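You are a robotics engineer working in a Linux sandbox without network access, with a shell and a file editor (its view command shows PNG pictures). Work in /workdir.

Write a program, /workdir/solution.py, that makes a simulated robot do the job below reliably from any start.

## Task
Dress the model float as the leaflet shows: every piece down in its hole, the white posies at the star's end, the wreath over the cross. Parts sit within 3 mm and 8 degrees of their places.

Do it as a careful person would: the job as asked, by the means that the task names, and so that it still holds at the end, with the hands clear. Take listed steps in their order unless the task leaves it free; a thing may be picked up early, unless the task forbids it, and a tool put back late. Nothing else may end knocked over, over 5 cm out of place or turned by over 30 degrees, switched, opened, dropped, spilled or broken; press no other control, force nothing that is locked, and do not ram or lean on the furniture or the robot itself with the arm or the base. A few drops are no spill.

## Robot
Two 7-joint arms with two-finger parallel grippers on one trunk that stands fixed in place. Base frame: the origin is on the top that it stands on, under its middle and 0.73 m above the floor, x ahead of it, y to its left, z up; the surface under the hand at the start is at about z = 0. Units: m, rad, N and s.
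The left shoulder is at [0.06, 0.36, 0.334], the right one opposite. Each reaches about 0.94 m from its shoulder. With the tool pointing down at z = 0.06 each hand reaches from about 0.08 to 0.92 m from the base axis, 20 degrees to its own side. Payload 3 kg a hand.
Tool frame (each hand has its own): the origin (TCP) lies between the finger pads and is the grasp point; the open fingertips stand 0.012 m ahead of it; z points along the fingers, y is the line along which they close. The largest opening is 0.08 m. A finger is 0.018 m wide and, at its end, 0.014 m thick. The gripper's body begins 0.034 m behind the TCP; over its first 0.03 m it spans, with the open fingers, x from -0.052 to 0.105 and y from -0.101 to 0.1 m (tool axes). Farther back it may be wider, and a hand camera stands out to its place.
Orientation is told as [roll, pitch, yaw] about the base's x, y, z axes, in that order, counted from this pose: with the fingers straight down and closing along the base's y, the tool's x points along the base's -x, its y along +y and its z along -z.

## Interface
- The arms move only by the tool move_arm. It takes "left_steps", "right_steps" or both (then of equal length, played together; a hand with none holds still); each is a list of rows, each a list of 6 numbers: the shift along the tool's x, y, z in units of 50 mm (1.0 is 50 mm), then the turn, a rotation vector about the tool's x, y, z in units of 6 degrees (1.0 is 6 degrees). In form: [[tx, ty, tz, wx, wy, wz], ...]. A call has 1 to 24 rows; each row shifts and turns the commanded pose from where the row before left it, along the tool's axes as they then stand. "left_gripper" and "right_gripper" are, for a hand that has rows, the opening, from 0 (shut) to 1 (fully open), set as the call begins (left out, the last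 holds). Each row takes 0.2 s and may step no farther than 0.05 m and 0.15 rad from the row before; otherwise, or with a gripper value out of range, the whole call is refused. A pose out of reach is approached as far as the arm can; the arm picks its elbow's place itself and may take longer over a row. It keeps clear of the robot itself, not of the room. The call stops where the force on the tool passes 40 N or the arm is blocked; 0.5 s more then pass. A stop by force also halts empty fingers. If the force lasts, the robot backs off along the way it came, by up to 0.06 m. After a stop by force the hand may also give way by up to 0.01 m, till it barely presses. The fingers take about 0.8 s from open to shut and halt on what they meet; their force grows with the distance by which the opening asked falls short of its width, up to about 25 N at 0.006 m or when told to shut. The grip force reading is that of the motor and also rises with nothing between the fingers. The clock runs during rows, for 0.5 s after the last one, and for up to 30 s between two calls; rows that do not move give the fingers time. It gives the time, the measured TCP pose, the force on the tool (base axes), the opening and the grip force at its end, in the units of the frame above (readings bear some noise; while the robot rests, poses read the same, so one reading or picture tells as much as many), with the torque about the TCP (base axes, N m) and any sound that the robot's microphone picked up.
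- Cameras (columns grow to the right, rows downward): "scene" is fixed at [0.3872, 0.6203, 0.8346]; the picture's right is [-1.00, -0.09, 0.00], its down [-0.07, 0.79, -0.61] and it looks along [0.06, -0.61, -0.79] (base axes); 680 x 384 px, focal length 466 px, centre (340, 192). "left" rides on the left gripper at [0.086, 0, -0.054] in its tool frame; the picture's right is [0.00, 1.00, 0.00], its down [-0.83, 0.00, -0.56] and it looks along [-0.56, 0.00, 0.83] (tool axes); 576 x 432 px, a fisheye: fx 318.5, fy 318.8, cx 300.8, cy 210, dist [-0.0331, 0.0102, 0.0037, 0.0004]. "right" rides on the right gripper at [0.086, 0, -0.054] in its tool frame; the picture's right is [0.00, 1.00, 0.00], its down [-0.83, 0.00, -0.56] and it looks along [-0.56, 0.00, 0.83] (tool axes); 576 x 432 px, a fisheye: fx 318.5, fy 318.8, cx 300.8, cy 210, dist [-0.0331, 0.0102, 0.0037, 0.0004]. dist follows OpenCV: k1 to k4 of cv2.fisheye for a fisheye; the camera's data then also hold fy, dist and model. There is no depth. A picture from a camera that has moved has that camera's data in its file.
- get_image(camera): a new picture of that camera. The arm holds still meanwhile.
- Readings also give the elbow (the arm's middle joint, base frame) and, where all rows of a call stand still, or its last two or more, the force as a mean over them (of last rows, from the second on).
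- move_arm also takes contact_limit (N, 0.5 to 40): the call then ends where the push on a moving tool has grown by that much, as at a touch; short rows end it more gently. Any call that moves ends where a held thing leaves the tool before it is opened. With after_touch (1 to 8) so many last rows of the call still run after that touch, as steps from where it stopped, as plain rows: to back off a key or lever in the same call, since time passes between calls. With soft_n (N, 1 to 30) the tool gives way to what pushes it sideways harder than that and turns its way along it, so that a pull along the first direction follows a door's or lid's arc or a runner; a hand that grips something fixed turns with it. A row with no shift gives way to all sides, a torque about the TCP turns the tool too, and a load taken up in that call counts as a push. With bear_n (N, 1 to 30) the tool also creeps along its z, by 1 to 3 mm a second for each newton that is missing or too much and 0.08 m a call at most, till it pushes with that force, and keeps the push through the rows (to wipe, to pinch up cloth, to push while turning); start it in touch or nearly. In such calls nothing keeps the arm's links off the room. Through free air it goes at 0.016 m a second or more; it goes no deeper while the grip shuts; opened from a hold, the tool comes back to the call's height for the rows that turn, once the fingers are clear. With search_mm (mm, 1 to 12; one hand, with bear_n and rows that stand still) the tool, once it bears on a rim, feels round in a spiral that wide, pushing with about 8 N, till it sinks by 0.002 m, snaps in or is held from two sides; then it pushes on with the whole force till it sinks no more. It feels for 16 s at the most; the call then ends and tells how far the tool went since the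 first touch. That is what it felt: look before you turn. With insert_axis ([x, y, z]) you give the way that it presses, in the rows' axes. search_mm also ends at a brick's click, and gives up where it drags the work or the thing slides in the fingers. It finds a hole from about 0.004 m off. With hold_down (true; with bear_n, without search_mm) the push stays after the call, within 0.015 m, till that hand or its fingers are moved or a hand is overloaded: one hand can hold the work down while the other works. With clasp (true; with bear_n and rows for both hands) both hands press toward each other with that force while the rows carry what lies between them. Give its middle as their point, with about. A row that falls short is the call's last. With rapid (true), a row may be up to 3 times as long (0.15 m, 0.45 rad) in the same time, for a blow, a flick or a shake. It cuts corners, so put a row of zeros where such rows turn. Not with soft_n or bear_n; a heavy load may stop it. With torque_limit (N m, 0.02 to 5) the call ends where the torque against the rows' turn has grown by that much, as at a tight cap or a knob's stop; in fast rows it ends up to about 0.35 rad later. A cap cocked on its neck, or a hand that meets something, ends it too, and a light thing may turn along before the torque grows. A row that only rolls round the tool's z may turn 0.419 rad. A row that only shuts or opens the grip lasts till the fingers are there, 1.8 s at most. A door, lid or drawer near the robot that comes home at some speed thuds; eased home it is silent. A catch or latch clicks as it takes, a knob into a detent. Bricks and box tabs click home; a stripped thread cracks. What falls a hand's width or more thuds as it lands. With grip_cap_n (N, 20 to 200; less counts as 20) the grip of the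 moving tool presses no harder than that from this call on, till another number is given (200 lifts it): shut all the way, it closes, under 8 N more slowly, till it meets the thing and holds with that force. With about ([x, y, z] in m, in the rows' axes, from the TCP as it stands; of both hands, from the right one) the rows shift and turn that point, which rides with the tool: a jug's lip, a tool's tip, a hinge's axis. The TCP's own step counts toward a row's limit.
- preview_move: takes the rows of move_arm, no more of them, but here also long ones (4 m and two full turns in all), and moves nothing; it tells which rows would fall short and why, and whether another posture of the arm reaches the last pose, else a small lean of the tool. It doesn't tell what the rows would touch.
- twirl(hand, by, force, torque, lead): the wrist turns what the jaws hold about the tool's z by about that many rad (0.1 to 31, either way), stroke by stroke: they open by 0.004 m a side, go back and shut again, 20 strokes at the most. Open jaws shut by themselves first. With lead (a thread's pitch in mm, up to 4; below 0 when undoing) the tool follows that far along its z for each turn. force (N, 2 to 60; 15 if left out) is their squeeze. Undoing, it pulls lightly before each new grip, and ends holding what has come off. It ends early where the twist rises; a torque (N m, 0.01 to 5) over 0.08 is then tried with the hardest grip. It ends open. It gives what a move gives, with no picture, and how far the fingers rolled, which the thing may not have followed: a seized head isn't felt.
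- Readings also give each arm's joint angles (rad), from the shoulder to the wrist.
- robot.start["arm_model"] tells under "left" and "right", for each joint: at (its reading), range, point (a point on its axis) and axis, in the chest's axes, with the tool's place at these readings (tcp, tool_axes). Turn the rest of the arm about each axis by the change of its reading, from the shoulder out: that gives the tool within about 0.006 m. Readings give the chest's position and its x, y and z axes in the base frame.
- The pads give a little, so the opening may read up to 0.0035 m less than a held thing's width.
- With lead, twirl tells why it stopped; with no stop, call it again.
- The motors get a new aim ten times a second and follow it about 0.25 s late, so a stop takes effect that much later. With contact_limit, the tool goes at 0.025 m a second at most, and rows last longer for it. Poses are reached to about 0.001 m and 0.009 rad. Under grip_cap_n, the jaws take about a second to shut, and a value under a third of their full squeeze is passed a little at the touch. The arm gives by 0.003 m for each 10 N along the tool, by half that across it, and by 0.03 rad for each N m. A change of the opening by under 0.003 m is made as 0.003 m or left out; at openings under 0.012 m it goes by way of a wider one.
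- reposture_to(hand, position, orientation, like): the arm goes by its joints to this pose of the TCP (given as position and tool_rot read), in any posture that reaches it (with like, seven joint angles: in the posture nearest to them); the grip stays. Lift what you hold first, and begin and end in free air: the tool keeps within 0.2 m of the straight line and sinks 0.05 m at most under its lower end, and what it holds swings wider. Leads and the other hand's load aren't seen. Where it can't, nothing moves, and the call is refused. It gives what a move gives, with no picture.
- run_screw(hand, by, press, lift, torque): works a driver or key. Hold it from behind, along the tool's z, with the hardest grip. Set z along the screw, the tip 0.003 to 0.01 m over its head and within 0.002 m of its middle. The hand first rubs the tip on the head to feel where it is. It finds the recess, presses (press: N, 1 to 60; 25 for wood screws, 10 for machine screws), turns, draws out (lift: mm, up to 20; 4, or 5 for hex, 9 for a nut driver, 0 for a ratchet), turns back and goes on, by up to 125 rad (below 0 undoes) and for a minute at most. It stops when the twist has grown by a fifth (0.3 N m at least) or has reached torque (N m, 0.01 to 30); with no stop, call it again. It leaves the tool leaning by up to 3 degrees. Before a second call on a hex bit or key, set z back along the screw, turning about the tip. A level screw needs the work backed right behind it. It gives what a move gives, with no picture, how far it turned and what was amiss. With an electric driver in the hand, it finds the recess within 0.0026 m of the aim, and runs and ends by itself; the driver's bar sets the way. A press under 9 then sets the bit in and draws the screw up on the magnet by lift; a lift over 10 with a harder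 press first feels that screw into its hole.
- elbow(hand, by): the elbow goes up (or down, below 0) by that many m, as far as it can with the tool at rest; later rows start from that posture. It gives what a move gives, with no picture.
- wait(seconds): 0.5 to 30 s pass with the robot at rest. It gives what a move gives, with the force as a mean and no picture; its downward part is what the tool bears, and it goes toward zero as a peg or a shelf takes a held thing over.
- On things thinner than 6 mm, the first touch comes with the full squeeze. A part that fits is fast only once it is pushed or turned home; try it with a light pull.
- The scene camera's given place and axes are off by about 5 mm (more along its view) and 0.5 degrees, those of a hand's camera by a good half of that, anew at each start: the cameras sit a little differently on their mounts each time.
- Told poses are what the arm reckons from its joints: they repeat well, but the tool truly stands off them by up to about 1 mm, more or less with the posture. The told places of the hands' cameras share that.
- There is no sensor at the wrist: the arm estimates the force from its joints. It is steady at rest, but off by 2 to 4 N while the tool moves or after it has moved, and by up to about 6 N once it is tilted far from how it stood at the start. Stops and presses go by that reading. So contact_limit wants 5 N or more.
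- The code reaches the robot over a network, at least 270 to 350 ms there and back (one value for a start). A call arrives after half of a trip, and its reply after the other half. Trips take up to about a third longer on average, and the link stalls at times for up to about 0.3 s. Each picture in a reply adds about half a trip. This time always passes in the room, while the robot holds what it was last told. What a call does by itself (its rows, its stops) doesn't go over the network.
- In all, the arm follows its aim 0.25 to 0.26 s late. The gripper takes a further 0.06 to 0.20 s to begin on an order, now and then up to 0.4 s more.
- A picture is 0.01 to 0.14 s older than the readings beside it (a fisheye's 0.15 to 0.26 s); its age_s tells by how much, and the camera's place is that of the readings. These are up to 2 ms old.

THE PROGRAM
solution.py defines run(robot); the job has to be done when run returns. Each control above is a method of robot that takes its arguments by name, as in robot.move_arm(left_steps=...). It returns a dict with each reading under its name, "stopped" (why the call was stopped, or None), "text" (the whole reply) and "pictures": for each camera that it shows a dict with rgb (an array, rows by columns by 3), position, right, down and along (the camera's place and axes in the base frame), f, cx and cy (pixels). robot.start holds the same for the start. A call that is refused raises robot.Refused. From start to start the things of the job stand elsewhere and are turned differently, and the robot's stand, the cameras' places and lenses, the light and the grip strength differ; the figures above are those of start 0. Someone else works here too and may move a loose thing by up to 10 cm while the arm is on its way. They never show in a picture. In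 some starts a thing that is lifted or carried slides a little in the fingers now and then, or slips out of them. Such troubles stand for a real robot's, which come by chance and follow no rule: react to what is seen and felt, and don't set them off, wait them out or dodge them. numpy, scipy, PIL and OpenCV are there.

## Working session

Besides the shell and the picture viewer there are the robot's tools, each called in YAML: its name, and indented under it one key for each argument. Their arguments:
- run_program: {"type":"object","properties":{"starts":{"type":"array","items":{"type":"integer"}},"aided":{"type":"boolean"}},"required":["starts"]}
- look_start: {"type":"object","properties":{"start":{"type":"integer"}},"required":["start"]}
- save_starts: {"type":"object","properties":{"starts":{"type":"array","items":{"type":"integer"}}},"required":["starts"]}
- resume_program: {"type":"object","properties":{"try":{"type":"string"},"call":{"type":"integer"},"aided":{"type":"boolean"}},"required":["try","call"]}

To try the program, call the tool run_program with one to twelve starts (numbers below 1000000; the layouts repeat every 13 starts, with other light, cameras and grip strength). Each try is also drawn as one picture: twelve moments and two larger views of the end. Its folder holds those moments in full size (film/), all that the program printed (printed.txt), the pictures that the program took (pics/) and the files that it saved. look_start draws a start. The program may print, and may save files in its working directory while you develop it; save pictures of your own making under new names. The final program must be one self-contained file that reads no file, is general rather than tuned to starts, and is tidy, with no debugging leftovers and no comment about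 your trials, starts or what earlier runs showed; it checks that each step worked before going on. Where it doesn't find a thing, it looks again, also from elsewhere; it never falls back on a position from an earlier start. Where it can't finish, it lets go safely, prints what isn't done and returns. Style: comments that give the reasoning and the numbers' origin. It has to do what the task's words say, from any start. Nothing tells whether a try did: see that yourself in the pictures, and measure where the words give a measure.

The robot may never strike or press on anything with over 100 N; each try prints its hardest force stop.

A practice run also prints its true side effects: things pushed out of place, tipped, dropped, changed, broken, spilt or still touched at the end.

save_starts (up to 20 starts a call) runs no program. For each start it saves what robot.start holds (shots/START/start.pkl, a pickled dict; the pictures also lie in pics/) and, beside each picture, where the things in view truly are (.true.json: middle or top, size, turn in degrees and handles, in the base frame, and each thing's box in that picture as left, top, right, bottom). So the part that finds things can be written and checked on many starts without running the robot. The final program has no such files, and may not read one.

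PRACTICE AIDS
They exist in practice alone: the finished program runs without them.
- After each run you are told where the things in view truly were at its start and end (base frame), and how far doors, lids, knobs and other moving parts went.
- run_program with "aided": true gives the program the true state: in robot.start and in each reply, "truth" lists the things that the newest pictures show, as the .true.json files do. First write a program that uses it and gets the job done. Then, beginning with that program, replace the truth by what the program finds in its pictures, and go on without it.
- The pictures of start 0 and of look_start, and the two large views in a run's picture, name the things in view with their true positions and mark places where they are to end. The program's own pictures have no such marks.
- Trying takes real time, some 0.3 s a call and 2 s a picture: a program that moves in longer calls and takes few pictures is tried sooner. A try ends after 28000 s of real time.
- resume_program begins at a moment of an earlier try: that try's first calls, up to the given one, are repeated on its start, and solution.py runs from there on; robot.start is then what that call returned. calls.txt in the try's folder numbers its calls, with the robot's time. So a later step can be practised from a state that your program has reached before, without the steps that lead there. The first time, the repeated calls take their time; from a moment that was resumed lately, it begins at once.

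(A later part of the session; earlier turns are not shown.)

```bash
cd /workdir && cat src/60_plans.py
```

```text
# ---------------------------------------------------------------- paths

def forearm_is_clear(arm, q, heights, margin=0.01):
    """For n postures: whether the forearm keeps off the things on the table."""
    return heights.room(arm.balls(q)[:, :7], LINK + margin).min(1) > LINK + margin - 0.01


def keeps_off_stand(arm, q):
    hand = carry(arm.forward(q)[0], ROUGH_HAND[ROUGH_HAND[:, 2] < -0.1])
    return (KEEP_OUT_MAP.room(arm.balls(q)[:, :7], LINK - 0.015).min(1) > 0.04) & (KEEP_OUT_MAP.room(hand, 0).min(1) > 0)


def gap_to_post(arm, q):
    """For n postures: how far the arm stays from the trunk's post; there its links count as 15 mm thinner than their balls."""
    return np.linalg.norm(arm.balls(q)[..., :2], axis=2).min(1) - LINK + 0.015


def nears_post(arm, q):
    """For n postures: whether the robot's guard may bar them for the trunk's post."""
    hand = carry(arm.forward(q)[0], ROUGH_HAND)
    return (gap_to_post(arm, q) < 0.01) | (np.linalg.norm(hand[..., :2], axis=2).min(1) < 0.05)


def arm_is_clear(arm, q, heights):
    return forearm_is_clear(arm, q, heights) & keeps_off_stand(arm, q)


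def bulk(load):
    """Points on the hand and on what it holds, in the tool frame."""
    return ROUGH_HAND if load is None else np.vstack([ROUGH_HAND, carry(load.T, load.model.cloud[::5])])


def gap_between(arm, q, other_q):
    """For n postures of both arms: the least distance between them and what they hold, roughly."""
    tools, others = arm.forward(q)[0], arm.other.forward(other_q)[0]
    mine, theirs = arm.balls(q), arm.other.balls(other_q)
    gaps = [np.linalg.norm(mine[:, :, None] - theirs[:, None], axis=-1).min((1, 2)) - 2 * LINK]
    for own, balls, hand, load in ((tools, mine, others, arm.load), (others, theirs, tools, arm.other.load)):
        gaps.append(OPEN_HAND.distance(carry(inv(hand), balls)).min(1) - LINK)
        if np.linalg.norm((own - hand)[:, :3, 3], axis=1).min() < 0.4:
            gaps.append(OPEN_HAND.distance(carry(inv(hand) @ own, bulk(load)[::2])).min(1))
    return np.min(gaps, axis=0)


def find_path(arm, posture, heights):
    """The corners of the way across to a posture, at the lowest safe height; it is reached straight up and left straight down."""
    ends, points, other = np.array([arm.joints, posture]), bulk(arm.load), arm.other.joints[None]
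    tools = np.array([arm.tool, arm.forward(ends)[0][1]])
    levels = tools[:, 2, 3].min() + np.array([0, 0.03, 0.06, 0.1, 0.14, 0.18, 0.23, 0.28, 0.34, 0.42])

    def lifted(T, q):
        return arm.solve(shifted(T, np.outer(np.maximum(levels - T[..., 2, 3], 0), UP)), q)

    (ups, spare_up), (downs, spare_down) = lifted(tools[0], ends[0]), lifted(tools[1], ends[1])
    middles, spare_middle = lifted(arm.forward((ups + downs) / 2)[0], (ups + downs) / 2)
    fair = np.flatnonzero((spare_up > 0) & (spare_down > 0))
    # If the even way is barred, one that swings out through the arm's home may be free, or one whose sag is lifted.
    ways = [[ups[k], downs[k]] for k in fair]
    ways += [[ups[k], np.r_[home(arm)[:6], (ups[k, 6] + downs[k, 6]) / 2], downs[k]] for k in fair]
    ways += [[ups[k], middles[k], downs[k]] for k in fair if spare_middle[k] > 0]
    best, best_gap = None, -np.inf
    for corners in ways:
        q = evenly(corners)
        swept = carry(arm.forward(q)[0], points)
        # The arm lags by a quarter second, which cuts 2 cm off the corners.
        if heights.room(swept, 0.025).min() > 0.015 and forearm_is_clear(arm, evenly([*corners, posture]), heights).all():
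            # The robot guards against meeting itself, but may then refuse; so of the ways, the one with most room is taken.
            gap = gap_between(arm, evenly([ends[0], *corners, posture]), other).min()
            gap -= 0.1 * (KEEP_OUT_MAP.room(swept, 0).min() < 0 or not keeps_off_stand(arm, q).all())
            # Round its post the robot may take a way of its own, which swings wider and sinks by up to 5 cm.
            gap -= 0.1 * (nears_post(arm, q).any() and heights.room(swept, 0.08).min() < 0.06)
            gap -= 0.05 * (not forearm_is_clear(arm, q, heights, 0.035).all())  # the elbow may drift by that much
            if gap > best_gap + 0.005:
                best, best_gap = corners, gap
            # A load isn't taken on a long, high way round for the sake of the last centimetres.
            if gap > min(0.027 if arm.load else 0.05, gap_between(arm, ends, other).min() - 0.005):
                break
    if best is None:
        raise Hitch(f"the {arm.side} arm has no free way")
    return best


def ways_out(arm, heights):
    """Poses near by, the best first, that lift a boxed-in hand away from the robot itself. It turns where a joint nears its end."""
    shifts, now = RANDOM.uniform((-0.06, -0.06, 0), (0.06, 0.06, 0.08), (300, 3)), arm.joints
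    ends = np.clip(arm.solve(shifted(arm.tool, shifts), now)[0],
                   np.minimum(arm.range[:, 0] + 0.15, now), np.maximum(arm.range[:, 1] - 0.15, now))
    merit = shifts[:, 2] - 0.3 * np.linalg.norm(shifts[:, :2], axis=1)
    for q in ((now + ends) / 2, ends):
        gap = np.minimum(gap_between(arm, q, arm.other.joints[None]), gap_to_post(arm, q))
        room = heights.room(carry(arm.forward(q)[0], bulk(arm.load)), 5 * MM).min(1)
        merit += np.minimum(gap, 0.05) + 5 * np.minimum(room, 0.01) + 0.1 * forearm_is_clear(arm, q, heights)
    return arm.forward(ends[np.argsort(-merit)[:40:5]])[0]


def home(arm):
    """The posture in which an arm waits: drawn in, high on its own side and out of the other's way."""
    return np.array([arm.turn_toward(arm.points[0] + (0.9, 0.42 * arm.sign, 0)), -0.6, 0, 2.5, 0, 1.25, arm.REST[6]])


def near_foot(arm, tools):
    return np.linalg.norm(tools[..., :2, 3] - arm.points[0, :2], axis=-1) < 0.3


def waiting_postures(arm, tools):
    """The postures at home while the other hand is at these poses.

    Near this arm's foot, its wide shoulder is turned out of the way, and the third joint undoes the first one's
    turn. The upper arm keeps some lean: upright, the two joints would line up and the robot couldn't tell them apart.
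    """
    turn = np.clip(arm.turn_toward(tools[:, :3, 3]) - home(arm)[0], -2.6, 2.6)
    tucked = np.outer(turn, (1, 0, -1, 0, 0, 0, 0)) + np.outer(np.cos(turn), (0, 0, 0, 0.3, 0, 0, 0)) + (0, 0.3, 0, -0.6, 0, 0, 0)
    return home(arm) + tucked * near_foot(arm, tools)[:, None]


def reachable(arm, tools, heights):
    """How far the joints stay from their ends, at the poses and 8 cm above them (below 0: the arm can't be there), and the postures."""
    spares, postures = np.full(len(tools), -np.inf), np.zeros((len(tools), 7))
    waiting, open_ = waiting_postures(arm.other, tools), np.arange(len(tools))
    for swivel in (0, -0.7, 0.7, 2.2):
        q, spare = arm.solve(tools[open_], q if swivel > 1 else None, swivel)
        above, spare_above = arm.solve(raised(tools[open_], 0.08), q)
        spare = np.min([spare, spare_above, q[:, 3] - 0.7], axis=0)  # the arm is straight at 0.47, and needs a centimetre in hand
        spare[np.abs(q[:, 2]) > 1.3] = -1                            # beyond, the shoulder has flipped over
        # The robot's guard wants a few centimetres round the other arm and the trunk's post: 6 cm counts as 0.4 rad, which is plenty.
        post = gap_to_post(arm, q)
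        room = 0.04 + 6 * np.minimum(gap_between(arm, q, waiting[open_]), post)
        room = np.where(forearm_is_clear(arm, q, heights, 0.035), room, np.minimum(room, 0.18))
        room = np.where(arm_is_clear(arm, q, heights) & forearm_is_clear(arm, above, heights), room, -1)
        room[(tools[open_, 0, 3] < -0.02) & (tools[open_, 1, 3] * arm.sign < 0)] = -1  # wound round the post, it couldn't get back
        worth = np.minimum(spare, room) - 0.035 * min(abs(swivel), 1.5)
        better = worth > spares[open_]
        spares[open_[better]], postures[open_[better]] = worth[better], q[better]
        # Laying the elbow over may win room; far over it is laid only to take the forearm past the post.
        cramped = (spare > 0) & (room < np.minimum(spare, 0.3)) & ((swivel != 0.7) | (post < 0.045))
        open_, q = open_[cramped], q[cramped]
        if not len(open_):
            break
    return spares, postures


def heading_of(tool):
    """The way that the hand's camera faces."""
    return np.arctan2(-tool[0, 1], tool[1, 1])


def viewpoint(arm, target, heading, lean, distance, heights, scenery=None):
    """A tool pose from which the camera looks at the target, as near to the wish as the arm and the things allow."""
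    turn, tilt = np.mgrid[-np.pi:np.pi:24j, -0.6:0.6:5j].reshape(2, -1)
    turn -= turn[np.abs(turn).argmin()]
    looking_down = np.array([[0, 1, 0], [1, 0, 0], [0, 0, -1]])
    axes = rot(np.outer(heading + turn, UP)) @ rot(np.outer(lean + tilt, (0, -1, 0))) @ looking_down
    reach = np.full(len(turn), float(distance))
    for _ in range(4):
        tools = pose(target - axes[:, :, 2] * reach[:, None], axes) @ inv(CAMERA)
        short = 0.017 - heights.room(carry(tools, bulk(arm.load)), 0.025).min(1)
        reach += np.clip(short + MM, 0, 0.2) / -axes[:, 2, 2]
    spare, q = reachable(arm, tools, heights)
    merit = -np.abs(turn) - 5 * tilt ** 2 - 8 * reach + 2 * np.minimum(spare, 0.4)
    if scenery:
        sight = target - axes[:, None, :, 2] * np.arange(0.05, 0.25, 0.01)[:, None]
        merit -= 3 * (np.minimum(scenery.room(sight, 0), KEEP_OUT_MAP.room(sight, 0)).min(1) < 0)
    good = (spare > 0.12) & (short < 0) & (KEEP_OUT_MAP.room(carry(tools, bulk(arm.load)), 0.02).min(1) > 0)
    if not good.any():
        raise Hitch(f"the {arm.side} camera can't be brought over that spot")
    return tools[np.argmax(np.where(good, merit, -np.inf))]


def clear_above(tool, load, heights, least):
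    """The pose raised by so much at least, and till the hand and its load are over all that is near."""
    return raised(tool, max(least, 0.017 - heights.room(carry(tool, bulk(load)), 0.025).min()))


# ---------------------------------------------------------------- grips

FINGER_GAP = 3.5 * MM  # on each side of a piece; its place is known to a millimetre or so


class Site:
    """A place for the pads: the TCP's height on the piece's axis, the width there, and the way the fingers close.

    `across` is "x" or "y" of the piece, "round" for any way round the axis, or "z" for end to end.
    The mound has 16 "facets"; held by the ridges between them, it would roll in the pads.
    """

    def __init__(self, role, height, width, across):
        self.role, self.height, self.width, self.across = role, height * MM, width * MM, across
        self.opening = min(self.width + 2 * FINGER_GAP, OPEN)


# A piece can be pushed home by its "head". From its "foot" the other hand can take its head.
# Held by any other site, it can at least be laid down where there is more room.
SITES = {
    "mound": [Site("head", 14, 54, "facets"), Site("head", 21.5, 53, "facets"), Site("foot", -14, 17.6, "x"), Site("foot", -14, 17.6, "y")],
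    "knocker": [Site("head", 23, 12, "y"), Site("foot", -2, 42, "x"), Site("other", 8.5, 41, "z")],
    "candlestick": [Site("head", 31, 18, "round"), Site("foot", 1.5, 23.5, "round"), Site("foot", -4, 23.5, "round"),
                    Site("other", 14, 52, "z")],
    "white posy": [Site("head", 45, 29, "round"), Site("foot", 17, 22.5, "round"), Site("other", 24, 72, "z")],
    "lantern": [Site("head", 50, 28, "round"), Site("foot", 23, 24, "round"), Site("foot", 1.5, 23.5, "round")],
    "taper": [Site("head", 34, 12, "round"), Site("foot", 0, 12, "round")],
    # The lip of the cross's finial, at 111 mm, must lie on the pads' faces: on their edge it hooks.
    "cross": [Site("head", 109.5, 13, "x"), Site("head", 100, 12, "y"), Site("foot", 15, 12, "x")],
    "wreath": [Site("head", 14, 40, "round")],
}
SITES["pink posy"] = SITES["white posy"]
PITCHES = {"head": [0] + [s * p for p in range(10, 51, 10) for s in (-1, 1)],
           "foot": [s * p for p in range(60, 181, 15) for s in (-1, 1)], "other": [0]}
RUN_IN = 0.025  # the last stretch to a piece goes along the fingers
SHALLOWEST = 9 * MM  # the fingertips have to pass a round piece's axis by 3 mm, or they squeeze it out


def grips_at(kind, site, turn_step, pitches):
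    """Tool poses in the piece's frame. At pitch 0 the fingers point along the axis, from the head to the pin."""
    if site.across == "z":
        frames = [rot(UP * a) @ rot((s * np.pi / 2, 0, 0)) for a in np.arange(0, 360, turn_step) * DEG for s in (-1, 1)]
        pitches = [0]
    else:
        turns = {"round": np.arange(0, 360, turn_step), "facets": np.arange(11.25, 360, 22.5), "y": (0, 180), "x": (90, 270)}[site.across]
        frames = [rot(UP * a * DEG) @ FINGERS_DOWN for a in turns]
    pitched = pose((0, 0, site.height), np.array(frames)[None] @ rot(np.outer(pitches, (0, DEG, 0)))[:, None])
    # The piece must not touch the palm, nor the fingers while they stand open.
    hand = Model(gripper_solids(site.opening), spacing=None)
    fits = hand.distance(carry(inv(pitched[:, 0]), MODELS[kind].cloud)).min(1) > 1.5 * MM
    return pitched[fits].reshape(-1, 4, 4)


def ahead(T, by):
    """The pose moved along the fingers."""
    return T @ pose(np.multiply.outer(by, UP))


def gap_between_hands(load, grips):
    """How near the other hand comes to the one with the load, on its way to these poses in that one's frame."""
    hand = Model(gripper_solids(load.opening), spacing=None)
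    points = np.vstack([fingers(SITES[load.kind][0].opening, 4), BODY[::4]])
    return np.min([hand.distance(carry(ahead(grips, -back), points)).min(-1) for back in (0, 0.02, 0.04, 0.06)], axis=0)


def plan_handover(giver, load, scene):
    """Poses for both hands at which the other one can take the load by its head."""
    taker, heights = giver.other, scene.safe_heights()
    grips = load.T @ grips_at(load.kind, SITES[load.kind][0], 15, [0, -12, 12])
    gaps = gap_between_hands(load, grips)
    grips = grips[gaps >= min(gaps.max(), 6 * MM) - 0.1 * MM]
    if gaps.max() < 3 * MM:
        return []
    # Draw places between the arms, with the piece's head leaning to the taker.
    n = 1200
    lean = rot(UP * (taker.sign * np.pi / 2 + RANDOM.uniform(-1.6, 1.6, (n, 1)))) @ rot(np.outer(RANDOM.uniform(0, 1.7, n), (0, 1, 0)))
    pieces = pose(RANDOM.uniform((0.34, -0.16, 0.15), (0.6, 0.16, 0.36), (n, 3)), lean @ rot(UP * RANDOM.uniform(-np.pi, np.pi, (n, 1))))
    gives = pieces @ inv(load.T)
    gives = gives[(gives[:, 2, 2] < 0.1) & (gives[:, 1, 2] * taker.sign > 0.2)]
    gives = np.repeat(gives, 4, axis=0)
    takes = gives @ grips[RANDOM.integers(len(grips), size=len(gives))]
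    low = np.minimum(heights.room(carry(gives, bulk(load)), 0.025).min(1), heights.room(carry(takes, ROUGH_HAND), 0.025).min(1))
    gives, takes = gives[low > 0.03], takes[low > 0.03]
    if not len(gives):
        return []
    (q_give, spare_give), (q_take, spare_take) = giver.solve(gives), taker.solve(takes)
< truncated lines 261-308 >
..., UP)), leaning(rows)), -rows[:, 4])
        x, y, z = np.abs(carry(inv(tools), cloud) + (0, 0, 0.1)).T
        passed = (x < 11.5 * MM) & (z < 0.114)
        openings = 2 * ((y * passed).max(0) + FINGER_GAP)
        skew = angle(squareness(site, piece.T[:3, :3], tools[:, :3, :3]), tools[:, :3, 1])
        return tools, openings, skew, (skew < 42 * DEG) & (openings < OPEN) & ~((z < 0.068) & (x < 56 * MM)).any(0)

    def merit_of(rows):
        tools, openings, skew, fits = grips(rows)
        merit = -3 * skew - np.hypot(rows[:, 0], rows[:, 1]) - 60 * np.abs(rows[:, 3]) - 80 * rows[:, 4]
        body, tips = carry(tools[fits], BODY[::3]), carry(tools[fits], fingers(openings[fits], 4))
        body = np.concatenate([body, body[:, ::2] - RUN_IN * tools[fits, None, :3, 2]], 1)
        for margin, weight in ((3 * MM, 3), (4.5 * MM, 1)):
            short = np.hstack([margin + MM - heights.room(body, margin), 1.8 * MM - heights.room(tips, margin)])
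            merit[fits] -= weight * np.sqrt(np.clip(short / (5 * MM), 0, 1).sum(1))
        return np.where(fits, merit, -np.inf)

    slide, shallow = 0 if site.across == "z" else 5 * MM, 12 * MM if site.across in "xy" else SHALLOWEST
    tools, openings, _, fits = grips(best_of(merit_of, (-0.8, -0.8, -4, -slide, 0), (0.8, 0.8, 4, slide, shallow))[0])
    return tools[fits], openings[fits]


def square_grips(piece, site, heights):
    """Tool poses and openings for all the grips that line up with the piece."""
    roll = 0 if TURNS[piece.kind] else np.arctan2(piece.T[2, 1], piece.T[2, 0])  # so that one of them closes level
    tools = piece.T @ flat_pose(0, 0, 0, roll) @ grips_at(piece.kind, site, 7.5, PITCHES[site.role])
    tools = tools[tools[:, 2, 2] < -0.5]
    # A low piece is taken a little above its axis, so that the fingertips stay off what it lies on.
    # Those that lean along it reach deeper with their lower corners.
    short = 1.6 * MM - heights.room(carry(tools, fingers(site.opening, 3)), 0).min(1, initial=1)
    tools = ahead(tools, np.maximum(short, 0) / tools[:, 2, 2])[short < SHALLOWEST + 3 * MM * np.abs(tools[:, 2, 0])]
    return tools, np.full(len(tools), site.opening)


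class Load(Thing):
    """A piece in the fingers, posed in the tool frame: as it was gripped, and as it was last seen."""

    def __init__(self, piece, tool, site, opening):
        super().__init__(piece.kind, piece.model, inv(tool) @ piece.T)
        # The pads turn it square and centre it.
        self.untouched, middle = self.T, spot(self.T, UP * site.height)
        square = swing(squareness(site, self.T[:3, :3], np.eye(3)), np.eye(3)[1])
        self.T = self.gripped = pose(middle * (1, 0, 1), square) @ shifted(self.T, -middle)
        self.opening, self.doubts = opening, 0  # the latter counts the pictures in a row that didn't show it well
        # The turns (degrees) at which it is yet to be tried in its hole. The mound's peg is hidden, and goes in within 4 degrees.
        self.tries = [0, 5, -5, 11, -11, 22, -22] if site.across == "facets" else [0, 0, 0]


class Pick:
    """A way to take a piece: with which arm, at which site, tool pose and opening, and how good a way it is."""

    def __init__(self, piece, arm, site, tool, opening, margin, merit):
        self.piece, self.arm, self.site, self.tool = piece, arm, site, tool
        self.opening, self.margin, self.merit = opening, margin, merit

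    @property
    def start(self):
        return ahead(self.tool, -RUN_IN)

    @property
    def way(self):
        return np.array([self.start, self.tool])

    @property
    def load(self):
        return Load(self.piece, self.tool, self.site, self.opening)


def list_picks(piece, others, arms, grips=square_grips):
    """All ways to take the piece that keep clear of the others."""
    without, within = spot_map(others, piece.centre), Heights([piece], piece.centre, 0.1, MM)
    wide, picks = table_map(others), []
    for rank, site in enumerate(SITES[piece.kind]):
        tools, openings = grips(piece, site, without)
        before = ahead(tools, -RUN_IN)
        margin = np.minimum(clearance(without, tools, openings), clearance(without, before, openings))
        good = (margin >= 2 * MM) & (tools[:, 2, 2] < -np.cos(51 * DEG))
        good &= within.room(carry(before, fingers(openings, 3)), MM).min(1, initial=1) > 0
        # An upright hand is the easiest to place with, and its camera should look down rather than along.
        skew = angle(squareness(site, piece.T[:3, :3], tools[:, :3, :3]), tools[:, :3, 1])
        shallow = np.maximum(spot(inv(tools) @ piece.T, UP * site.height)[:, 2] - 3 * MM, 0)
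        merit = (300 * np.minimum(margin, 4.5 * MM) + 50 * margin - 2.5 * angle(tools[:, :3, 2], -UP) + 0.5 * tools[:, 2, 0]
                 - 6 * skew - 150 * shallow - 0.3 * rank - {"head": 0, "foot": 2, "other": 4}[site.role])
        best = np.argsort(np.where(good, -merit, np.inf))[:min(good.sum(), 200)]
        for arm in arms if len(best) else []:
            spare, q = reachable(arm, tools[best], wide)
            ease = 2 * np.minimum(spare, 0.4) - 0.1 * np.abs(q[:, 6] - arm.joints[6]) + arm.sign * piece.centre[1]
            picks += [Pick(piece, arm, site, tools[k], openings[k], margin[k], merit[k] + ease[i])
                      for i, k in enumerate(best) if spare[i] > 0.12]
    return picks


# ---------------------------------------------------------------- making room

def in_the_way(move, pieces):
    """Those of the pieces that the hand would meet on a pick or a push."""
    hand = carry(move.way, np.vstack([BODY, fingers(move.opening)])).reshape(-1, 3)
    return [piece for piece in pieces if np.linalg.norm((piece.centre - move.piece.centre)[:2]) < 0.2
            and Heights([piece], piece.centre, 0.09, 2 * MM).room(hand, 4 * MM).min() < MM]


def roominess(heights, table, points, level):
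    """How much space these places leave for the hand, and to the table's edge.

    6 cm is enough for the fingers, 13 cm for the palm, and 19 cm for the wrist at the leaflet and at the post.
    """
    wrist = np.minimum(heights.apart(points, 0.2), 0.19) + np.minimum(np.linalg.norm(points[..., :2], axis=-1), 0.19)
    heights = heights.at_least(KEEP_OUT_MAP.map)
    return (2 * np.minimum(heights.apart(points, level + 0.008), 0.06) + np.minimum(heights.apart(points, level + 0.045), 0.13)
            + wrist + 3 * np.minimum(table.inside_by(points), 0.07) + 0.3 * np.minimum(table.inside_by(points), 0.2))


def resting_places(arm, heights, table):
    """Places on the table within the arm's reach, and how good they are for a piece that is to be taken up again."""
    spots = np.mgrid[0.05:0.9:0.02, -0.7:0.7:0.02, 0:1].reshape(3, -1).T
    own, other = (np.linalg.norm((spots - one.points[0])[:, :2], axis=1) for one in (arm, arm.other))
    # A hand works with ease from 0.36 to 0.67 m out. Nearer its foot it is cramped, and the other one is boxed in there.
    merit = roominess(heights, table, spots, 0) - 0.5 * np.maximum(own - 0.67, 0) - 2 * np.maximum(0.36 - np.minimum(own, other), 0)
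    return spots[own < 0.86], merit[own < 0.86]


def plan_rest(arm, load, things, table):
    """A tool pose that lays the load on an open part of the table, as flat as the hand can lean for."""
    rows = RANDOM.uniform((-0.8, -0.8, -np.pi), (0.8, 0.8, np.pi), (3000, 3))
    tools, lean = pose((0, 0, 0), leaning(rows)), np.hypot(rows[:, 0], rows[:, 1])
    lowest = np.minimum(carry(tools @ load.T, load.model.corners)[..., 2].min(1) - 0.5 * MM,
                        carry(tools, np.vstack([fingers(load.opening, 9), BODY[::9]]))[..., 2].min(1) - 3 * MM)
    centres = spot(tools @ load.T, load.model.centre)
    tools = shifted(tools, -np.c_[centres[:, :2], lowest])
    # The flattest come first; in a narrow place only a steeper one may leave room for the hand.
    tools = tools[np.argsort(centres[:, 2] - lowest + 0.004 * lean + (lean > 50 * DEG))[np.r_[:100, 100:900:10]]]
    wide = table_map(things)
    spots, merit = resting_places(arm, wide, table)
    merit -= 0.05 * np.linalg.norm(spots - arm.tool[:3, 3], axis=1)
    for _ in range(24):
        place = spots[merit.argmax()]
        there = shifted(tools, place)
        near = spot_map(things, place)
        spare = reachable(arm, there, wide)[0] * (near.room(carry(there @ load.T, load.model.cloud), 0.01).min(1) > 0)
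        good = np.flatnonzero((spare > 0.2) & (clearance(near, there, load.opening) >= 2 * MM))
        if len(good):
            return there[good[0]]
        merit[np.linalg.norm(spots - place, axis=1) < 0.05] = -np.inf
    raise Hitch(f"there is no room to lay the {load.kind} down")


class Push:
    """A way to shove a piece with a fingertip or a rake: the hand comes down at the tool pose and moves by the stroke."""

    def __init__(self, piece, arm, tool, opening, stroke, merit):
        self.piece, self.arm, self.tool, self.opening, self.stroke, self.merit = piece, arm, tool, opening, stroke, merit

    @property
    def start(self):
        return self.tool

    @property
    def way(self):
        return shifted(self.tool, np.outer(np.linspace(0, 1, 5), self.stroke))


def open_lanes(piece, others, near, table, step):
    """For each level direction that is open to the piece, its shifts by 1 to 9 steps and the room that each wins; the best first."""
    axis, cloud = piece.T[:3, 2], carry(piece.T, piece.model.cloud)
    turns = np.arange(48) * 7.5 * DEG + np.arctan2(axis[1], axis[0])
    strokes = np.stack([np.cos(turns), np.sin(turns), 0 * turns], 1)[:, None] * np.arange(1, 10)[:, None] * step
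    # Shrunk by 3 mm, a wall doesn't bar the way of a piece that slides along it.
    sunk = min(near.room(cloud, -3 * MM).min(), 0) - 3 * MM
    free = np.cumprod(near.room(cloud + strokes[:, :, None], -3 * MM).min(2) > sunk, axis=1) > 0
    points = carry(piece.T, np.outer([site.height for site in SITES[piece.kind][:2]], UP))
    wide, level = table_map(others), cloud[:, 2].min()
    won = (roominess(wide, table, points + strokes[:, :, None], level) - roominess(wide, table, points, level)).mean(2)
    if not TURNS[piece.kind] and abs(axis[2]) < 0.5:  # pushed from the side, a round piece rolls on and on
        won = np.where((np.abs(np.sin(turns - turns[0])) < 0.3)[:, None], won, np.minimum(0.3 * won, won - 0.04))
    won -= 0.1 * np.linalg.norm(strokes, axis=2)
    return sorted(((strokes[k, free[k]], won[k, free[k]]) for k in np.flatnonzero(free[:, 0])), key=lambda lane: -lane[1].max())


def roomy_strokes(lanes, frees):
    """Shifts that win 2.5 cm of room or more, each with its worth. One that `frees` the piece for a pick is worth 5 cm more."""
    for strokes, won in lanes[:10]:
        if won.max() > 0.025:
            stroke = strokes[won.argmax()]
            share = next((share for share in (1, 0.75, 0.5) if frees(share * stroke)), 0)
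            yield (share or 1) * stroke, won.max() + 0.05 * bool(share)


def freeing_strokes(lanes, frees):
    """The shortest shifts that free the piece, however little room they win; then their starts, as the hand may not get farther."""
    starts = []
    for strokes, won in lanes[:24]:
        length = next((length for length in (2, 4, 6, 9) if length <= len(strokes) and frees(strokes[length - 1])), 0)
        if length:
            length = min(length + 1, len(strokes))  # a step more, as it won't go quite straight
            starts += [(strokes[k], won[k]) for k in (3, 1) if k < length - 1]
            yield strokes[length - 1], won[length - 1] + 0.05
    yield from starts


def pusher(rake, openings, every):
    """In the tool frame: the middle of the end that pushes, the points that may touch the piece, and the rest of the hand."""
    if rake:
        foot = UP * rake.model.corners[:, 2].min()
        return spot(rake.T, foot), carry(rake.T, rake.model.cloud[::every]), np.vstack([BODY, fingers(rake.opening, 3)])[::every]
    return np.outer(openings / 2 + 7 * MM, (0, 1, 0)) + 12 * MM * UP, fingers(openings, every), BODY[::every]


def list_pushes(piece, others, arms, table, strokes, rake=None):
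    """Ways to shove the piece by one of the strokes, with a fingertip or with the foot of a load that serves as a rake.

    The hand comes down as far as it can. Each row of numbers is its lean and heading, its
    opening, and where the pushing end stands: along the stroke and across it, from the piece's middle.
    """
    step = 0.025 if rake else 0.01  # a rake may have to pass half of the float's length
    without, guard, within = (Heights(things, piece.centre, 0.15 + 9 * step, MM) for things in (others, [KEEP_OUT], [piece]))
    wide, pushes = table_map(others), []

    def frees(stroke):
        moved = Thing(piece.kind, piece.model, shifted(piece.T, stroke))
        return (table.inside_by(moved.centre[None])[0] > 0.05
                and any(pick.margin >= 3 * MM for pick in list_picks(moved, others, [arms[0], arms[0].other])))

    for stroke, won in strokes(open_lanes(piece, others, without, table, step), frees):
        way, side = unit(stroke), np.cross(UP, unit(stroke))
        passed, soon = without.along(stroke).at_least(within.map), within.along(way * 9 * MM)
        barred = guard.along(stroke).at_least(passed.map)  # the robot's guard heeds the hand, but not what it holds

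        def hands(rows, every):
            openings = np.where(rows[:, 3] > 0.012, rows[:, 3], 0)
            end, tips, rest = pusher(rake, openings, every)
            tools = pose(piece.centre + rows[:, 4:] @ [way, side], leaning(rows)) @ pose(-end)
            tips = carry(tools, tips)
            lift = np.outer(-np.minimum(barred.room(carry(tools, rest), 3 * MM).min(1) - 3 * MM,
                                        (passed if rake else barred).room(tips, 3 * MM).min(1) - 1.5 * MM), UP)
            tips += lift[:, None]
            bite = -soon.room(tips, 0)
            touch = bite > 0
            off_line = np.abs((((tips - piece.centre) @ side) * touch).sum(1)) / np.maximum(touch.sum(1), 1)
            merit = np.minimum(bite.max(1), 10 * MM) - 0.5 * off_line - 0.003 * np.hypot(rows[:, 0], rows[:, 1])
            return shifted(tools, lift), openings, merit - 0.2 * np.maximum(np.abs(rows[:, 5]) - 0.01, 0)

        rows = best_of(lambda rows: hands(rows, 3)[2], (-0.7, -0.7, -4, -0.02, -piece.model.radius - 0.02, -0.02),
                       (0.7, 0.7, 4, 0.06, piece.model.radius, 0.02))[0]
        tools, openings, merit = hands(rows, 1)
        good = np.flatnonzero(merit > 2 * MM)
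        merit -= np.maximum(spot(tools, 12 * MM * UP)[:, 2] - piece.centre[2], 0) / 3  # pushed above its middle, a piece rolls
        for arm in arms if len(good) else []:
            spare = np.minimum(reachable(arm, tools[good], wide)[0], reachable(arm, shifted(tools[good], stroke), wide)[0])
            pushes += [Push(piece, arm, tools[k], openings[k], stroke, 300 * merit[k] + 20 * won) for k in good[spare > 0.12]]
        if len(pushes) > 40:
            break
    return pushes
```

```bash
cd /workdir && sed -n 1,330p src/70_job.py
```

```text
# ---------------------------------------------------------------- the job

# The sweep over the table: the spot that a camera looks at, its heading (degrees) and its lean (rad).
# Each part of the table shows in three pictures or more, and the headings differ enough to calibrate by.
SWEEP = {"right": [(0.66, -0.3, 45, 0), (0.7, -0.15, 0, 0.15), (0.55, -0.38, -45, 0),
                   (0.43, 0, -60, 0.1), (0.43, 0, 45, 0), (0.43, 0.02, 110, 0.3)],
         "left": [(0.3, 0.3, 0, 0.1), (0.45, 0.02, 45, 0), (0.43, 0, -45, 0),
                  (0.4, 0.02, -120, 0.2), (0.15, 0.17, -135, 0.25), (0.2, 0.2, -45, 0)]}
# How far a piece may be from where it was gripped (tool axes), and how far from a guess once it has slid.
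# The pads hold it far more truly than one picture can tell its distance or its lean.
FIRM = np.array([1 * MM, 0.7 * MM, 0.1 * MM, 1.5 * DEG, 0.2 * DEG, 2 * DEG])
SLID = np.array([2.5 * MM, 0.7 * MM, 2.5 * MM, 1 * DEG, 5 * DEG, 2 * DEG])
THINNEST = 4 * MM  # the least opening that an 8 mm pin can read
DOUBTS = 3     # poor pictures in a row before a load is laid down; one may be due to a ground of its own colour
PATIENCE = 20  # setbacks in a row before a step is put off
ROUNDS = 2     # times that the steps are gone through
RESCUES = 10   # moves that may be spent on pieces before their turn


def likely_slides(load, backdrops, turn, skew=0.0):
    """The poses that best match the pictures' colours, of those that the load may have slid to. Its own hand's picture is the first.

    It slides between the pads, and turns about the line that they close along by `turn` at the most.
    One that was gripped askew may still lie off square by about `skew`.
    """
    view, slides = backdrops[0].view, np.zeros((1, 6))
    for draws, spread, count in ((1500, 1, 8), (60, 0.25, 5)) if not skew else ((2500, 1, 12), (100, 0.3, 10), (60, 0.1, 8)):
        slides = np.repeat(slides, draws, axis=0)
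        slides += RANDOM.normal(size=slides.shape) * (7 * MM, 0, 11 * MM, 0, turn / 2, skew) * spread
        poses = pose(slides[:, :3], rot(slides[:, 3:])) @ load.gripped
        x, y, z = np.abs(carry(poses, load.model.cloud) - 2 * MM * UP).T
        pinched = ((x < 10 * MM) & (z < 11 * MM) & (y > view.opening / 2 - 2 * MM)).any(0) & (np.abs(slides[:, 4]) < turn)
        best = np.argsort(np.where(pinched, -judge(backdrops, load.model, view.tool @ poses, every=2)[0], np.inf))[:count]
        slides = slides[best]
    return list(view.tool @ poses[best])


class Job:
    def __init__(self, robot):
        readings = dict(robot.start)
        self.arms = left, right = [Arm(robot, side, readings) for side in ("left", "right")]
        left.other, right.other = right, left
        self.scene, self.sure = None, False  # what lies where, and whether that still holds
        self.setbacks, self.tried = 0, []    # since the last success: their number, and the tool poses that the hand came down to
        self.rescues, self.left_lying = 0, []

    # ------------------------------------------------------------ moving and looking

    def travel(self, arm, posture, heights, opening=None):
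        """Take the arm to a posture. The way is planned anew where the robot has put its elbow elsewhere, or was boxed in."""
        for _ in range(8):
            try:
                if arm.go_by(find_path(arm, posture, heights), posture, opening):
                    return
            except Hitch:
                if not arm.is_boxed_in():
                    raise
                arm.try_each(ways_out(arm, self.scene.heights() if self.scene else UNSEEN))
        raise Hitch(f"the {arm.side} arm can't keep to its way")

    def park(self, arm, work, heights):
        """Have the arm wait at home while the other works at a pose. Its shoulder isn't turned with the other hand near it."""
        waiting = waiting_postures(arm, work[None])[0]
        if np.abs(waiting - arm.joints)[:6].max() > 0.4:
            if near_foot(arm, arm.other.tool):
                self.travel(arm.other, home(arm.other), heights)
            self.travel(arm, waiting, heights)
        arm.parked = True

    def go(self, arm, goal, heights, opening=None, work=None):
        """Take the tool to the goal, in the posture that suits the pose where it will then work."""
        work = goal if work is None else work
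        posture, spare = arm.solve(goal[None], reachable(arm, work[None], heights)[1])
        if spare[0] < 0:
            raise Hitch(f"the {arm.side} hand can't reach its aim")
        # An arm that only has to turn its shoulder back does so once this hand has left its foot.
        leaving = near_foot(arm.other, arm.tool) and not near_foot(arm.other, np.array([goal, work])).any()
        if not (leaving and arm.other.parked):
            self.park(arm.other, work, heights)
        self.travel(arm, posture[0], heights, opening)
        self.park(arm.other, work, heights)

    def look(self, arm, expected=None):
        """A picture, in which the load is measured first: it may have slid."""
        view = arm.look()
        if arm.load:
            self.find_load(arm, view, expected)
        view.robot_parts += [holder.held for holder in self.arms if holder.load]
        return view

    def look_at(self, arm, target, heading, lean=0.45, distance=0.2, heights=None):
        """Take the camera over a target; unless told otherwise, so high that a thing that was moved isn't hit."""
        scenery = None if heights is UNSEEN else self.scene.heights()
        heights, target = heights or self.scene.safe_heights(), np.asarray(target)
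        self.go(arm, viewpoint(arm, target, heading, lean, distance, heights, scenery), heights,
                opening=None if arm.load else OPEN)
        return self.look(arm)

    def find_load(self, arm, view, expected):
        load, tool = arm.load, arm.tool
        if arm.width < THINNEST:
            arm.load = None
            raise Trouble(f"the {load.kind} has slipped out of the fingers")
        others = self.scene.around(arm.held, 0)
        best = Fit(load.model, tool @ load.gripped, [view], FIRM, tool, others, spreads=(5, 2.5, 1.5))
        if best.count and best.support < 0.65:
            backdrop = [Backdrop(view, self.scene.table, self.scene.things)]
            # Held by a rim, it may turn by 60 degrees; the small turns are searched apart, lest the large ones crowd them out.
            guesses = likely_slides(load, backdrop, 25 * DEG) + likely_slides(load, backdrop, 75 * DEG)
            guesses += [tool @ pose((0, 0, 0), rot((0, turn * DEG, 0))) @ load.gripped for turn in (-15, 15)]
            guesses += [tool @ between(load.gripped, load.untouched, share) for share in (0, 0.5, 1)]
            guesses += [] if expected is None else [expected]
            slid = max((Fit(load.model, T, [view], SLID, tool, others, spreads=(6, 4, 2.5, 1.5)) for T in guesses),
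                       key=lambda fit: fit.support)
            # So loose a fit finds more edges than a firm one even if nothing has slid, and may then be 3.5 mm off. Hence it
            # has to find a quarter more of the outline; a tenth will do for a small turn that the colours speak for too.
            firm_colours, slid_colours = judge(backdrop, load.model, np.array([best.T, slid.T]))[0]
            likely = slid_colours - firm_colours > 0.05 * abs(firm_colours) and angle(slid.T[:3, 2], best.T[:3, 2]) < 25 * DEG
            if (slid.support > max(best.support + (0.1 if likely else 0.25), 0.5)
                    and not sits_at(load.kind, slid.T, tool @ load.gripped, 3.5 * MM, 4 * DEG)):
                best, load.gripped = slid, inv(tool) @ slid.T
        load.doubts = 0 if best.support > 0.4 else load.doubts + 1
        if best.support > 0.5:  # against a ground of its own colour, a fit is worse than the last one
            load.T = inv(tool) @ best.T

    def find_load_from_both_hands(self, arm, views):
        """Find a load that its own camera sees end on, and so can't tell the lean of."""
        load, backdrops = arm.load, [Backdrop(view, self.scene.table, self.scene.things) for view in views]
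        guesses = [arm.held.T, *likely_slides(load, backdrops, 60 * DEG, 12 * DEG)]
        best = max((Fit(load.model, T, views, FREE, spreads=(6, 4, 2.5, 1.5)) for T in guesses), key=lambda fit: fit.support)
        if best.support > 0.5:
            load.T = load.gripped = inv(arm.tool) @ best.T

    # ------------------------------------------------------------ taking stock

    def survey(self):
        """Look over the whole table from above all that can stand on it, then nearer by for what is still missing."""
        sweeps = {arm: [] for arm in self.arms}
        for arm in self.arms:
            if arm.width < THINNEST:
                arm.load = None
        for arm in self.arms:
            shift = RANDOM.uniform(-25, 25) if self.scene else 0  # a second sweep shouldn't miss what the first did
            for x, y, heading, lean in SWEEP[arm.side]:
                with contextlib.suppress(Hitch):
                    sweeps[arm].append(self.look_at(arm, (x, y, 0), (heading + shift) * DEG, lean, 0.39, UNSEEN))
            if len(sweeps[arm]) < 4:
                raise Trouble(f"the {arm.side} camera couldn't look over the table")
        views = [view for arm in self.arms for view in sweeps[arm]]
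        untuned = [arm for arm in self.arms[::-1] if not arm.calibrated]
        for arm in untuned:
            arm.mount[:], arm.white[:] = np.eye(4), table_colour(sweeps[arm])
        scene = Scene(views, self.arms)
        for arm in untuned:
            calibrate(scene.float, sweeps[arm], arm.mount)
        scene.fit(scene.float, views, spreads=(6, 4, 2, 1))
        backdrops = scene.take_stock(views, self.scene)
        self.scene = scene
        for arm in untuned:
            self.tune(arm, sweeps[arm])
        for piece in list(scene.loose):  # from far off, one end of a lying piece may be taken for the other
            if piece in scene.loose and not scene.holder_of(piece):
                with contextlib.suppress(Trouble):
                    self.find_again(piece)
        for place in scene.hiding_places(backdrops) if scene.lacks() else []:
            if scene.lacks():
                with contextlib.suppress(Hitch):
                    self.search(place)
        self.sure = True

    def tune(self, arm, far_views):
        """Near views of the float tell a camera's shift on its mount from its turn; far ones alone can't."""
        scene, facing_in = self.scene, -arm.sign * 45 * DEG
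        views = [self.look_at(arm, spot(scene.float.T, (0, 0, 0.09)), facing_in + turn * DEG, lean, 0.19, scene.heights())
                 for turn, lean in ((-90, 0.5), (0, 0.3), (90, 0.5))]
        calibrate(scene.float, far_views + views, arm.mount, scene.but(scene.float))
        for view in views:
            scene.confirm([view])
        arm.calibrated = True

    def search(self, place, hunches=()):
        """Look at a place from three sides, with the arm that is half stretched there, and find what lies there anew."""
        scene, views = self.scene, []
        arm = min(self.arms, key=lambda arm: abs(np.linalg.norm((place - arm.points[0])[:2]) - 0.45) + bool(arm.load))
        out = place - arm.points[0]
        for turn in np.array([-80, 0, 80]) + RANDOM.uniform(-25, 25):
            with contextlib.suppress(Hitch):
                views.append(self.look_at(arm, place, np.arctan2(out[1], out[0]) + turn * DEG, 0.35, 0.26))
        if len(views) < 2:
            raise Hitch(f"the {arm.side} camera can't be brought over that spot")
        scene.confirm(views)
        lying = [piece for piece in scene.loose if not scene.holder_of(piece) and np.linalg.norm((piece.centre - place)[:2]) < 0.05]
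        scene.loose = [piece for piece in scene.loose if piece not in lying]
        scene.find_pieces([Backdrop(view, scene.table, scene.things) for view in views], [*hunches, *lying])

    def find_again(self, piece):
        """Find a piece whose pose is in doubt; one that was let go of or pushed may have rolled on."""
        scene = self.scene
        scene.loose.remove(piece)
        missing = scene.missing(piece.kind)
        for _ in range(2):
            with contextlib.suppress(Hitch):
                self.search(piece.centre, [Thing(piece.kind, piece.model, piece.T, FREE)])
            if scene.missing(piece.kind) < missing:
                return
        raise Trouble(f"the {piece.kind} isn't where it was")

    def measure(self, piece, views):
        """Find the piece and what stands near it as this hand's camera sees them."""
        scene = self.scene
        scene.confirm(views[-1:])
        for other in scene.loose:
            if other is not piece and np.linalg.norm(other.centre - piece.centre) < 0.16:
                fit = Fit(other.model, other.T, views, other.slack / 2, others=scene.around(other))
                if fit.count > 25 and fit.support > 0.55 and (other.slack is FLAT or len(views) > 2):
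                    other.T = fit.T
        fit = scene.fit(piece, views[-1:] if piece.slack is FLAT else views, spreads=(6, 4, 2, 1.5))
        if fit.support < 0.35:
            raise Trouble(f"the {piece.kind} isn't where it was")

    def inspect(self):
        """Whether every piece shows in its place, seen from the float's four sides. Those that don't are struck out."""
        scene, views = self.scene, []
        for arm in self.arms:
            for turn in (0, 90):
                views.append(self.look_at(arm, spot(scene.float.T, (0, 0, 0.12)), -arm.sign * (45 + turn) * DEG, 0.6, 0.3))
        scene.confirm(views)
        for place, piece in list(scene.seated.items()):
            fit = Fit(piece.model, piece.T, views, FREE / 2, others=scene.around(piece), spreads=(4, 2, 1.5))
            # A piece in its hole can't be 3 mm off, but such a fit may be; one that isn't in stands 12 mm high.
            if fit.count > 30 and (fit.support < 0.35 or not sits_at(piece.kind, fit.T, piece.T, 4 * MM)):
                del scene.seated[place]
        return len(scene.seated) == len(PLACES)

    # ------------------------------------------------------------ taking a piece

    def repeats(self, move):
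        """How often a move like this one has led nowhere; one at the same spot with another heading counts as a fifth."""
        return sum(1 if angle(T[:3, 0], move.tool[:3, 0]) < 15 * DEG else 0.2 for T in self.tried
                   if np.linalg.norm((T - move.tool)[:3, 3]) < 0.02)

    def best_first(self, moves):
        return sorted(moves, key=lambda move: move.merit - 2.5 * self.repeats(move), reverse=True)

    def choose_pick(self, pieces, places, arms):
        """The best way to take one of the pieces that leads on to one of the places; else one to lay it down by."""
        scene, spare, seen = self.scene, [], set()
        for grips in (square_grips, askew_grips):
            picks = self.best_first([pick for piece in pieces for pick in list_picks(piece, scene.but(piece), arms, grips)])
            fresh = [pick for pick in picks if self.repeats(pick) < 2]
            for pick in fresh if places else []:
                load = pick.load
                like = (pick.arm, pick.site, *np.round(load.T[:3, 2], 1), round(load.T[2, 3] / (3 * MM)),
                        *np.round(load.T[:3, 0] * bool(TURNS[load.kind]), 1))
                if like not in seen and len(seen) < 40:
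                    seen.add(like)
                    if (pick.site.role == "head" and self.choose_place(pick.arm, load, places)
                            or pick.site.role == "foot" and plan_handover(pick.arm, load, scene)):
                        return pick
            spare += picks
            if any(pick.margin > 3 * MM for pick in fresh):
                break
        # It takes an arm that reaches an open place, and a hand that stands across the piece by 40 degrees, to lay it flat.
        room = {arm: resting_places(arm, scene.heights(), scene.table)[1].max() for arm in arms}
        for pick in spare:
            pick.merit += 10 * room[pick.arm] + 4 * min(angle(pick.tool[:3, 2], -pick.piece.T[:3, 2]), 45 * DEG)
        return next(iter(self.best_first(spare)), None)

    def pushes(self, piece, others, arms, rake=None):
        """Ways to shove the piece, the best first. One that stands in a hole is held by its pin."""
        for strokes in (roomy_strokes, freeing_strokes) if piece.kind == "wreath" or not self.scene.holder_of(piece) else ():
            if pushes := list_pushes(piece, others, arms, self.scene.table, strokes, rake):
                return self.best_first(pushes)
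        return []

    def choose_push(self, piece, arms):
        return next(iter(self.pushes(piece, self.scene.but(piece), arms)), None)

    def choose_rake(self, piece):
        """A pick of the cross, if its foot can sweep the piece out of a corner that no finger gets into."""
        scene = self.scene
        for cross, arm in itertools.product(scene.loose, self.arms):
            if cross.kind == "cross" and scene.holder_of(cross) and (pick := self.choose_pick([cross], PLACES, [arm])):
                if self.pushes(piece, [other for other in scene.but(piece) if other is not cross], [arm], pick.load):
                    return pick
        return None

    def choose_clearing(self, piece):
        """A pick or a push that takes a neighbour out of the hand's way to the piece."""
        scene = self.scene
        fixed, neighbours = [*scene.fixtures, *scene.seated.values()], [other for other in scene.loose if other is not piece]
        picks = [pick for grips in (square_grips, askew_grips) for pick in list_picks(piece, fixed, self.arms, grips)]
        moves = self.best_first(picks) or self.pushes(piece, fixed, self.arms)
        crowds = sorted((in_the_way(move, neighbours) for move in moves[:60]), key=len)
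        for other in dict.fromkeys(other for crowd in crowds for other in crowd):
            if move := self.choose_pick([other], [], self.arms) or self.choose_push(other, self.arms):
                return move
        return None

    def choose_rescue(self, places):
        """A pick or a push for a piece so near the float that what goes in before it would hem it in."""
        scene = self.scene
        for piece in scene.loose if self.rescues < RESCUES else []:
            if piece not in self.left_lying and FLOAT.distance(spot(inv(scene.float.T), piece.centre)) < 0.12:
                step = next(place.step for place in PLACES if place.kind == piece.kind)
                by_then = scene.fixtures + [scene.piece_at(place) for place in PLACES if place.step <= step]
                if not any(pick.margin >= 3 * MM for pick in list_picks(piece, by_then, self.arms)):
                    own = [place for place in places if place.kind == piece.kind]
                    if move := self.choose_pick([piece], own, self.arms) or self.choose_push(piece, self.arms):
                        self.rescues += 1
                        return move
                self.left_lying.append(piece)
        return None

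    def aim(self, move, views):
        """Measure the move's piece, and shift the move along with it. Gives by how much."""
        piece = move.piece
        before, point = piece.T, spot(inv(piece.T), move.tool[:3, 3])
        self.measure(piece, views)
        shift = spot(piece.T - before, point)
        move.tool = shifted(move.tool, shift)
        return np.linalg.norm(shift)

    def hover(self, move, choose):
        """Measure a piece from near by, choose the move anew and bring the hand over its start. Gives that move."""
        arm, piece, scene = move.arm, move.piece, self.scene
        self.tried.append(move.tool)
        # One view places a piece that rests on a known level; a leaning one needs views from several sides.
```

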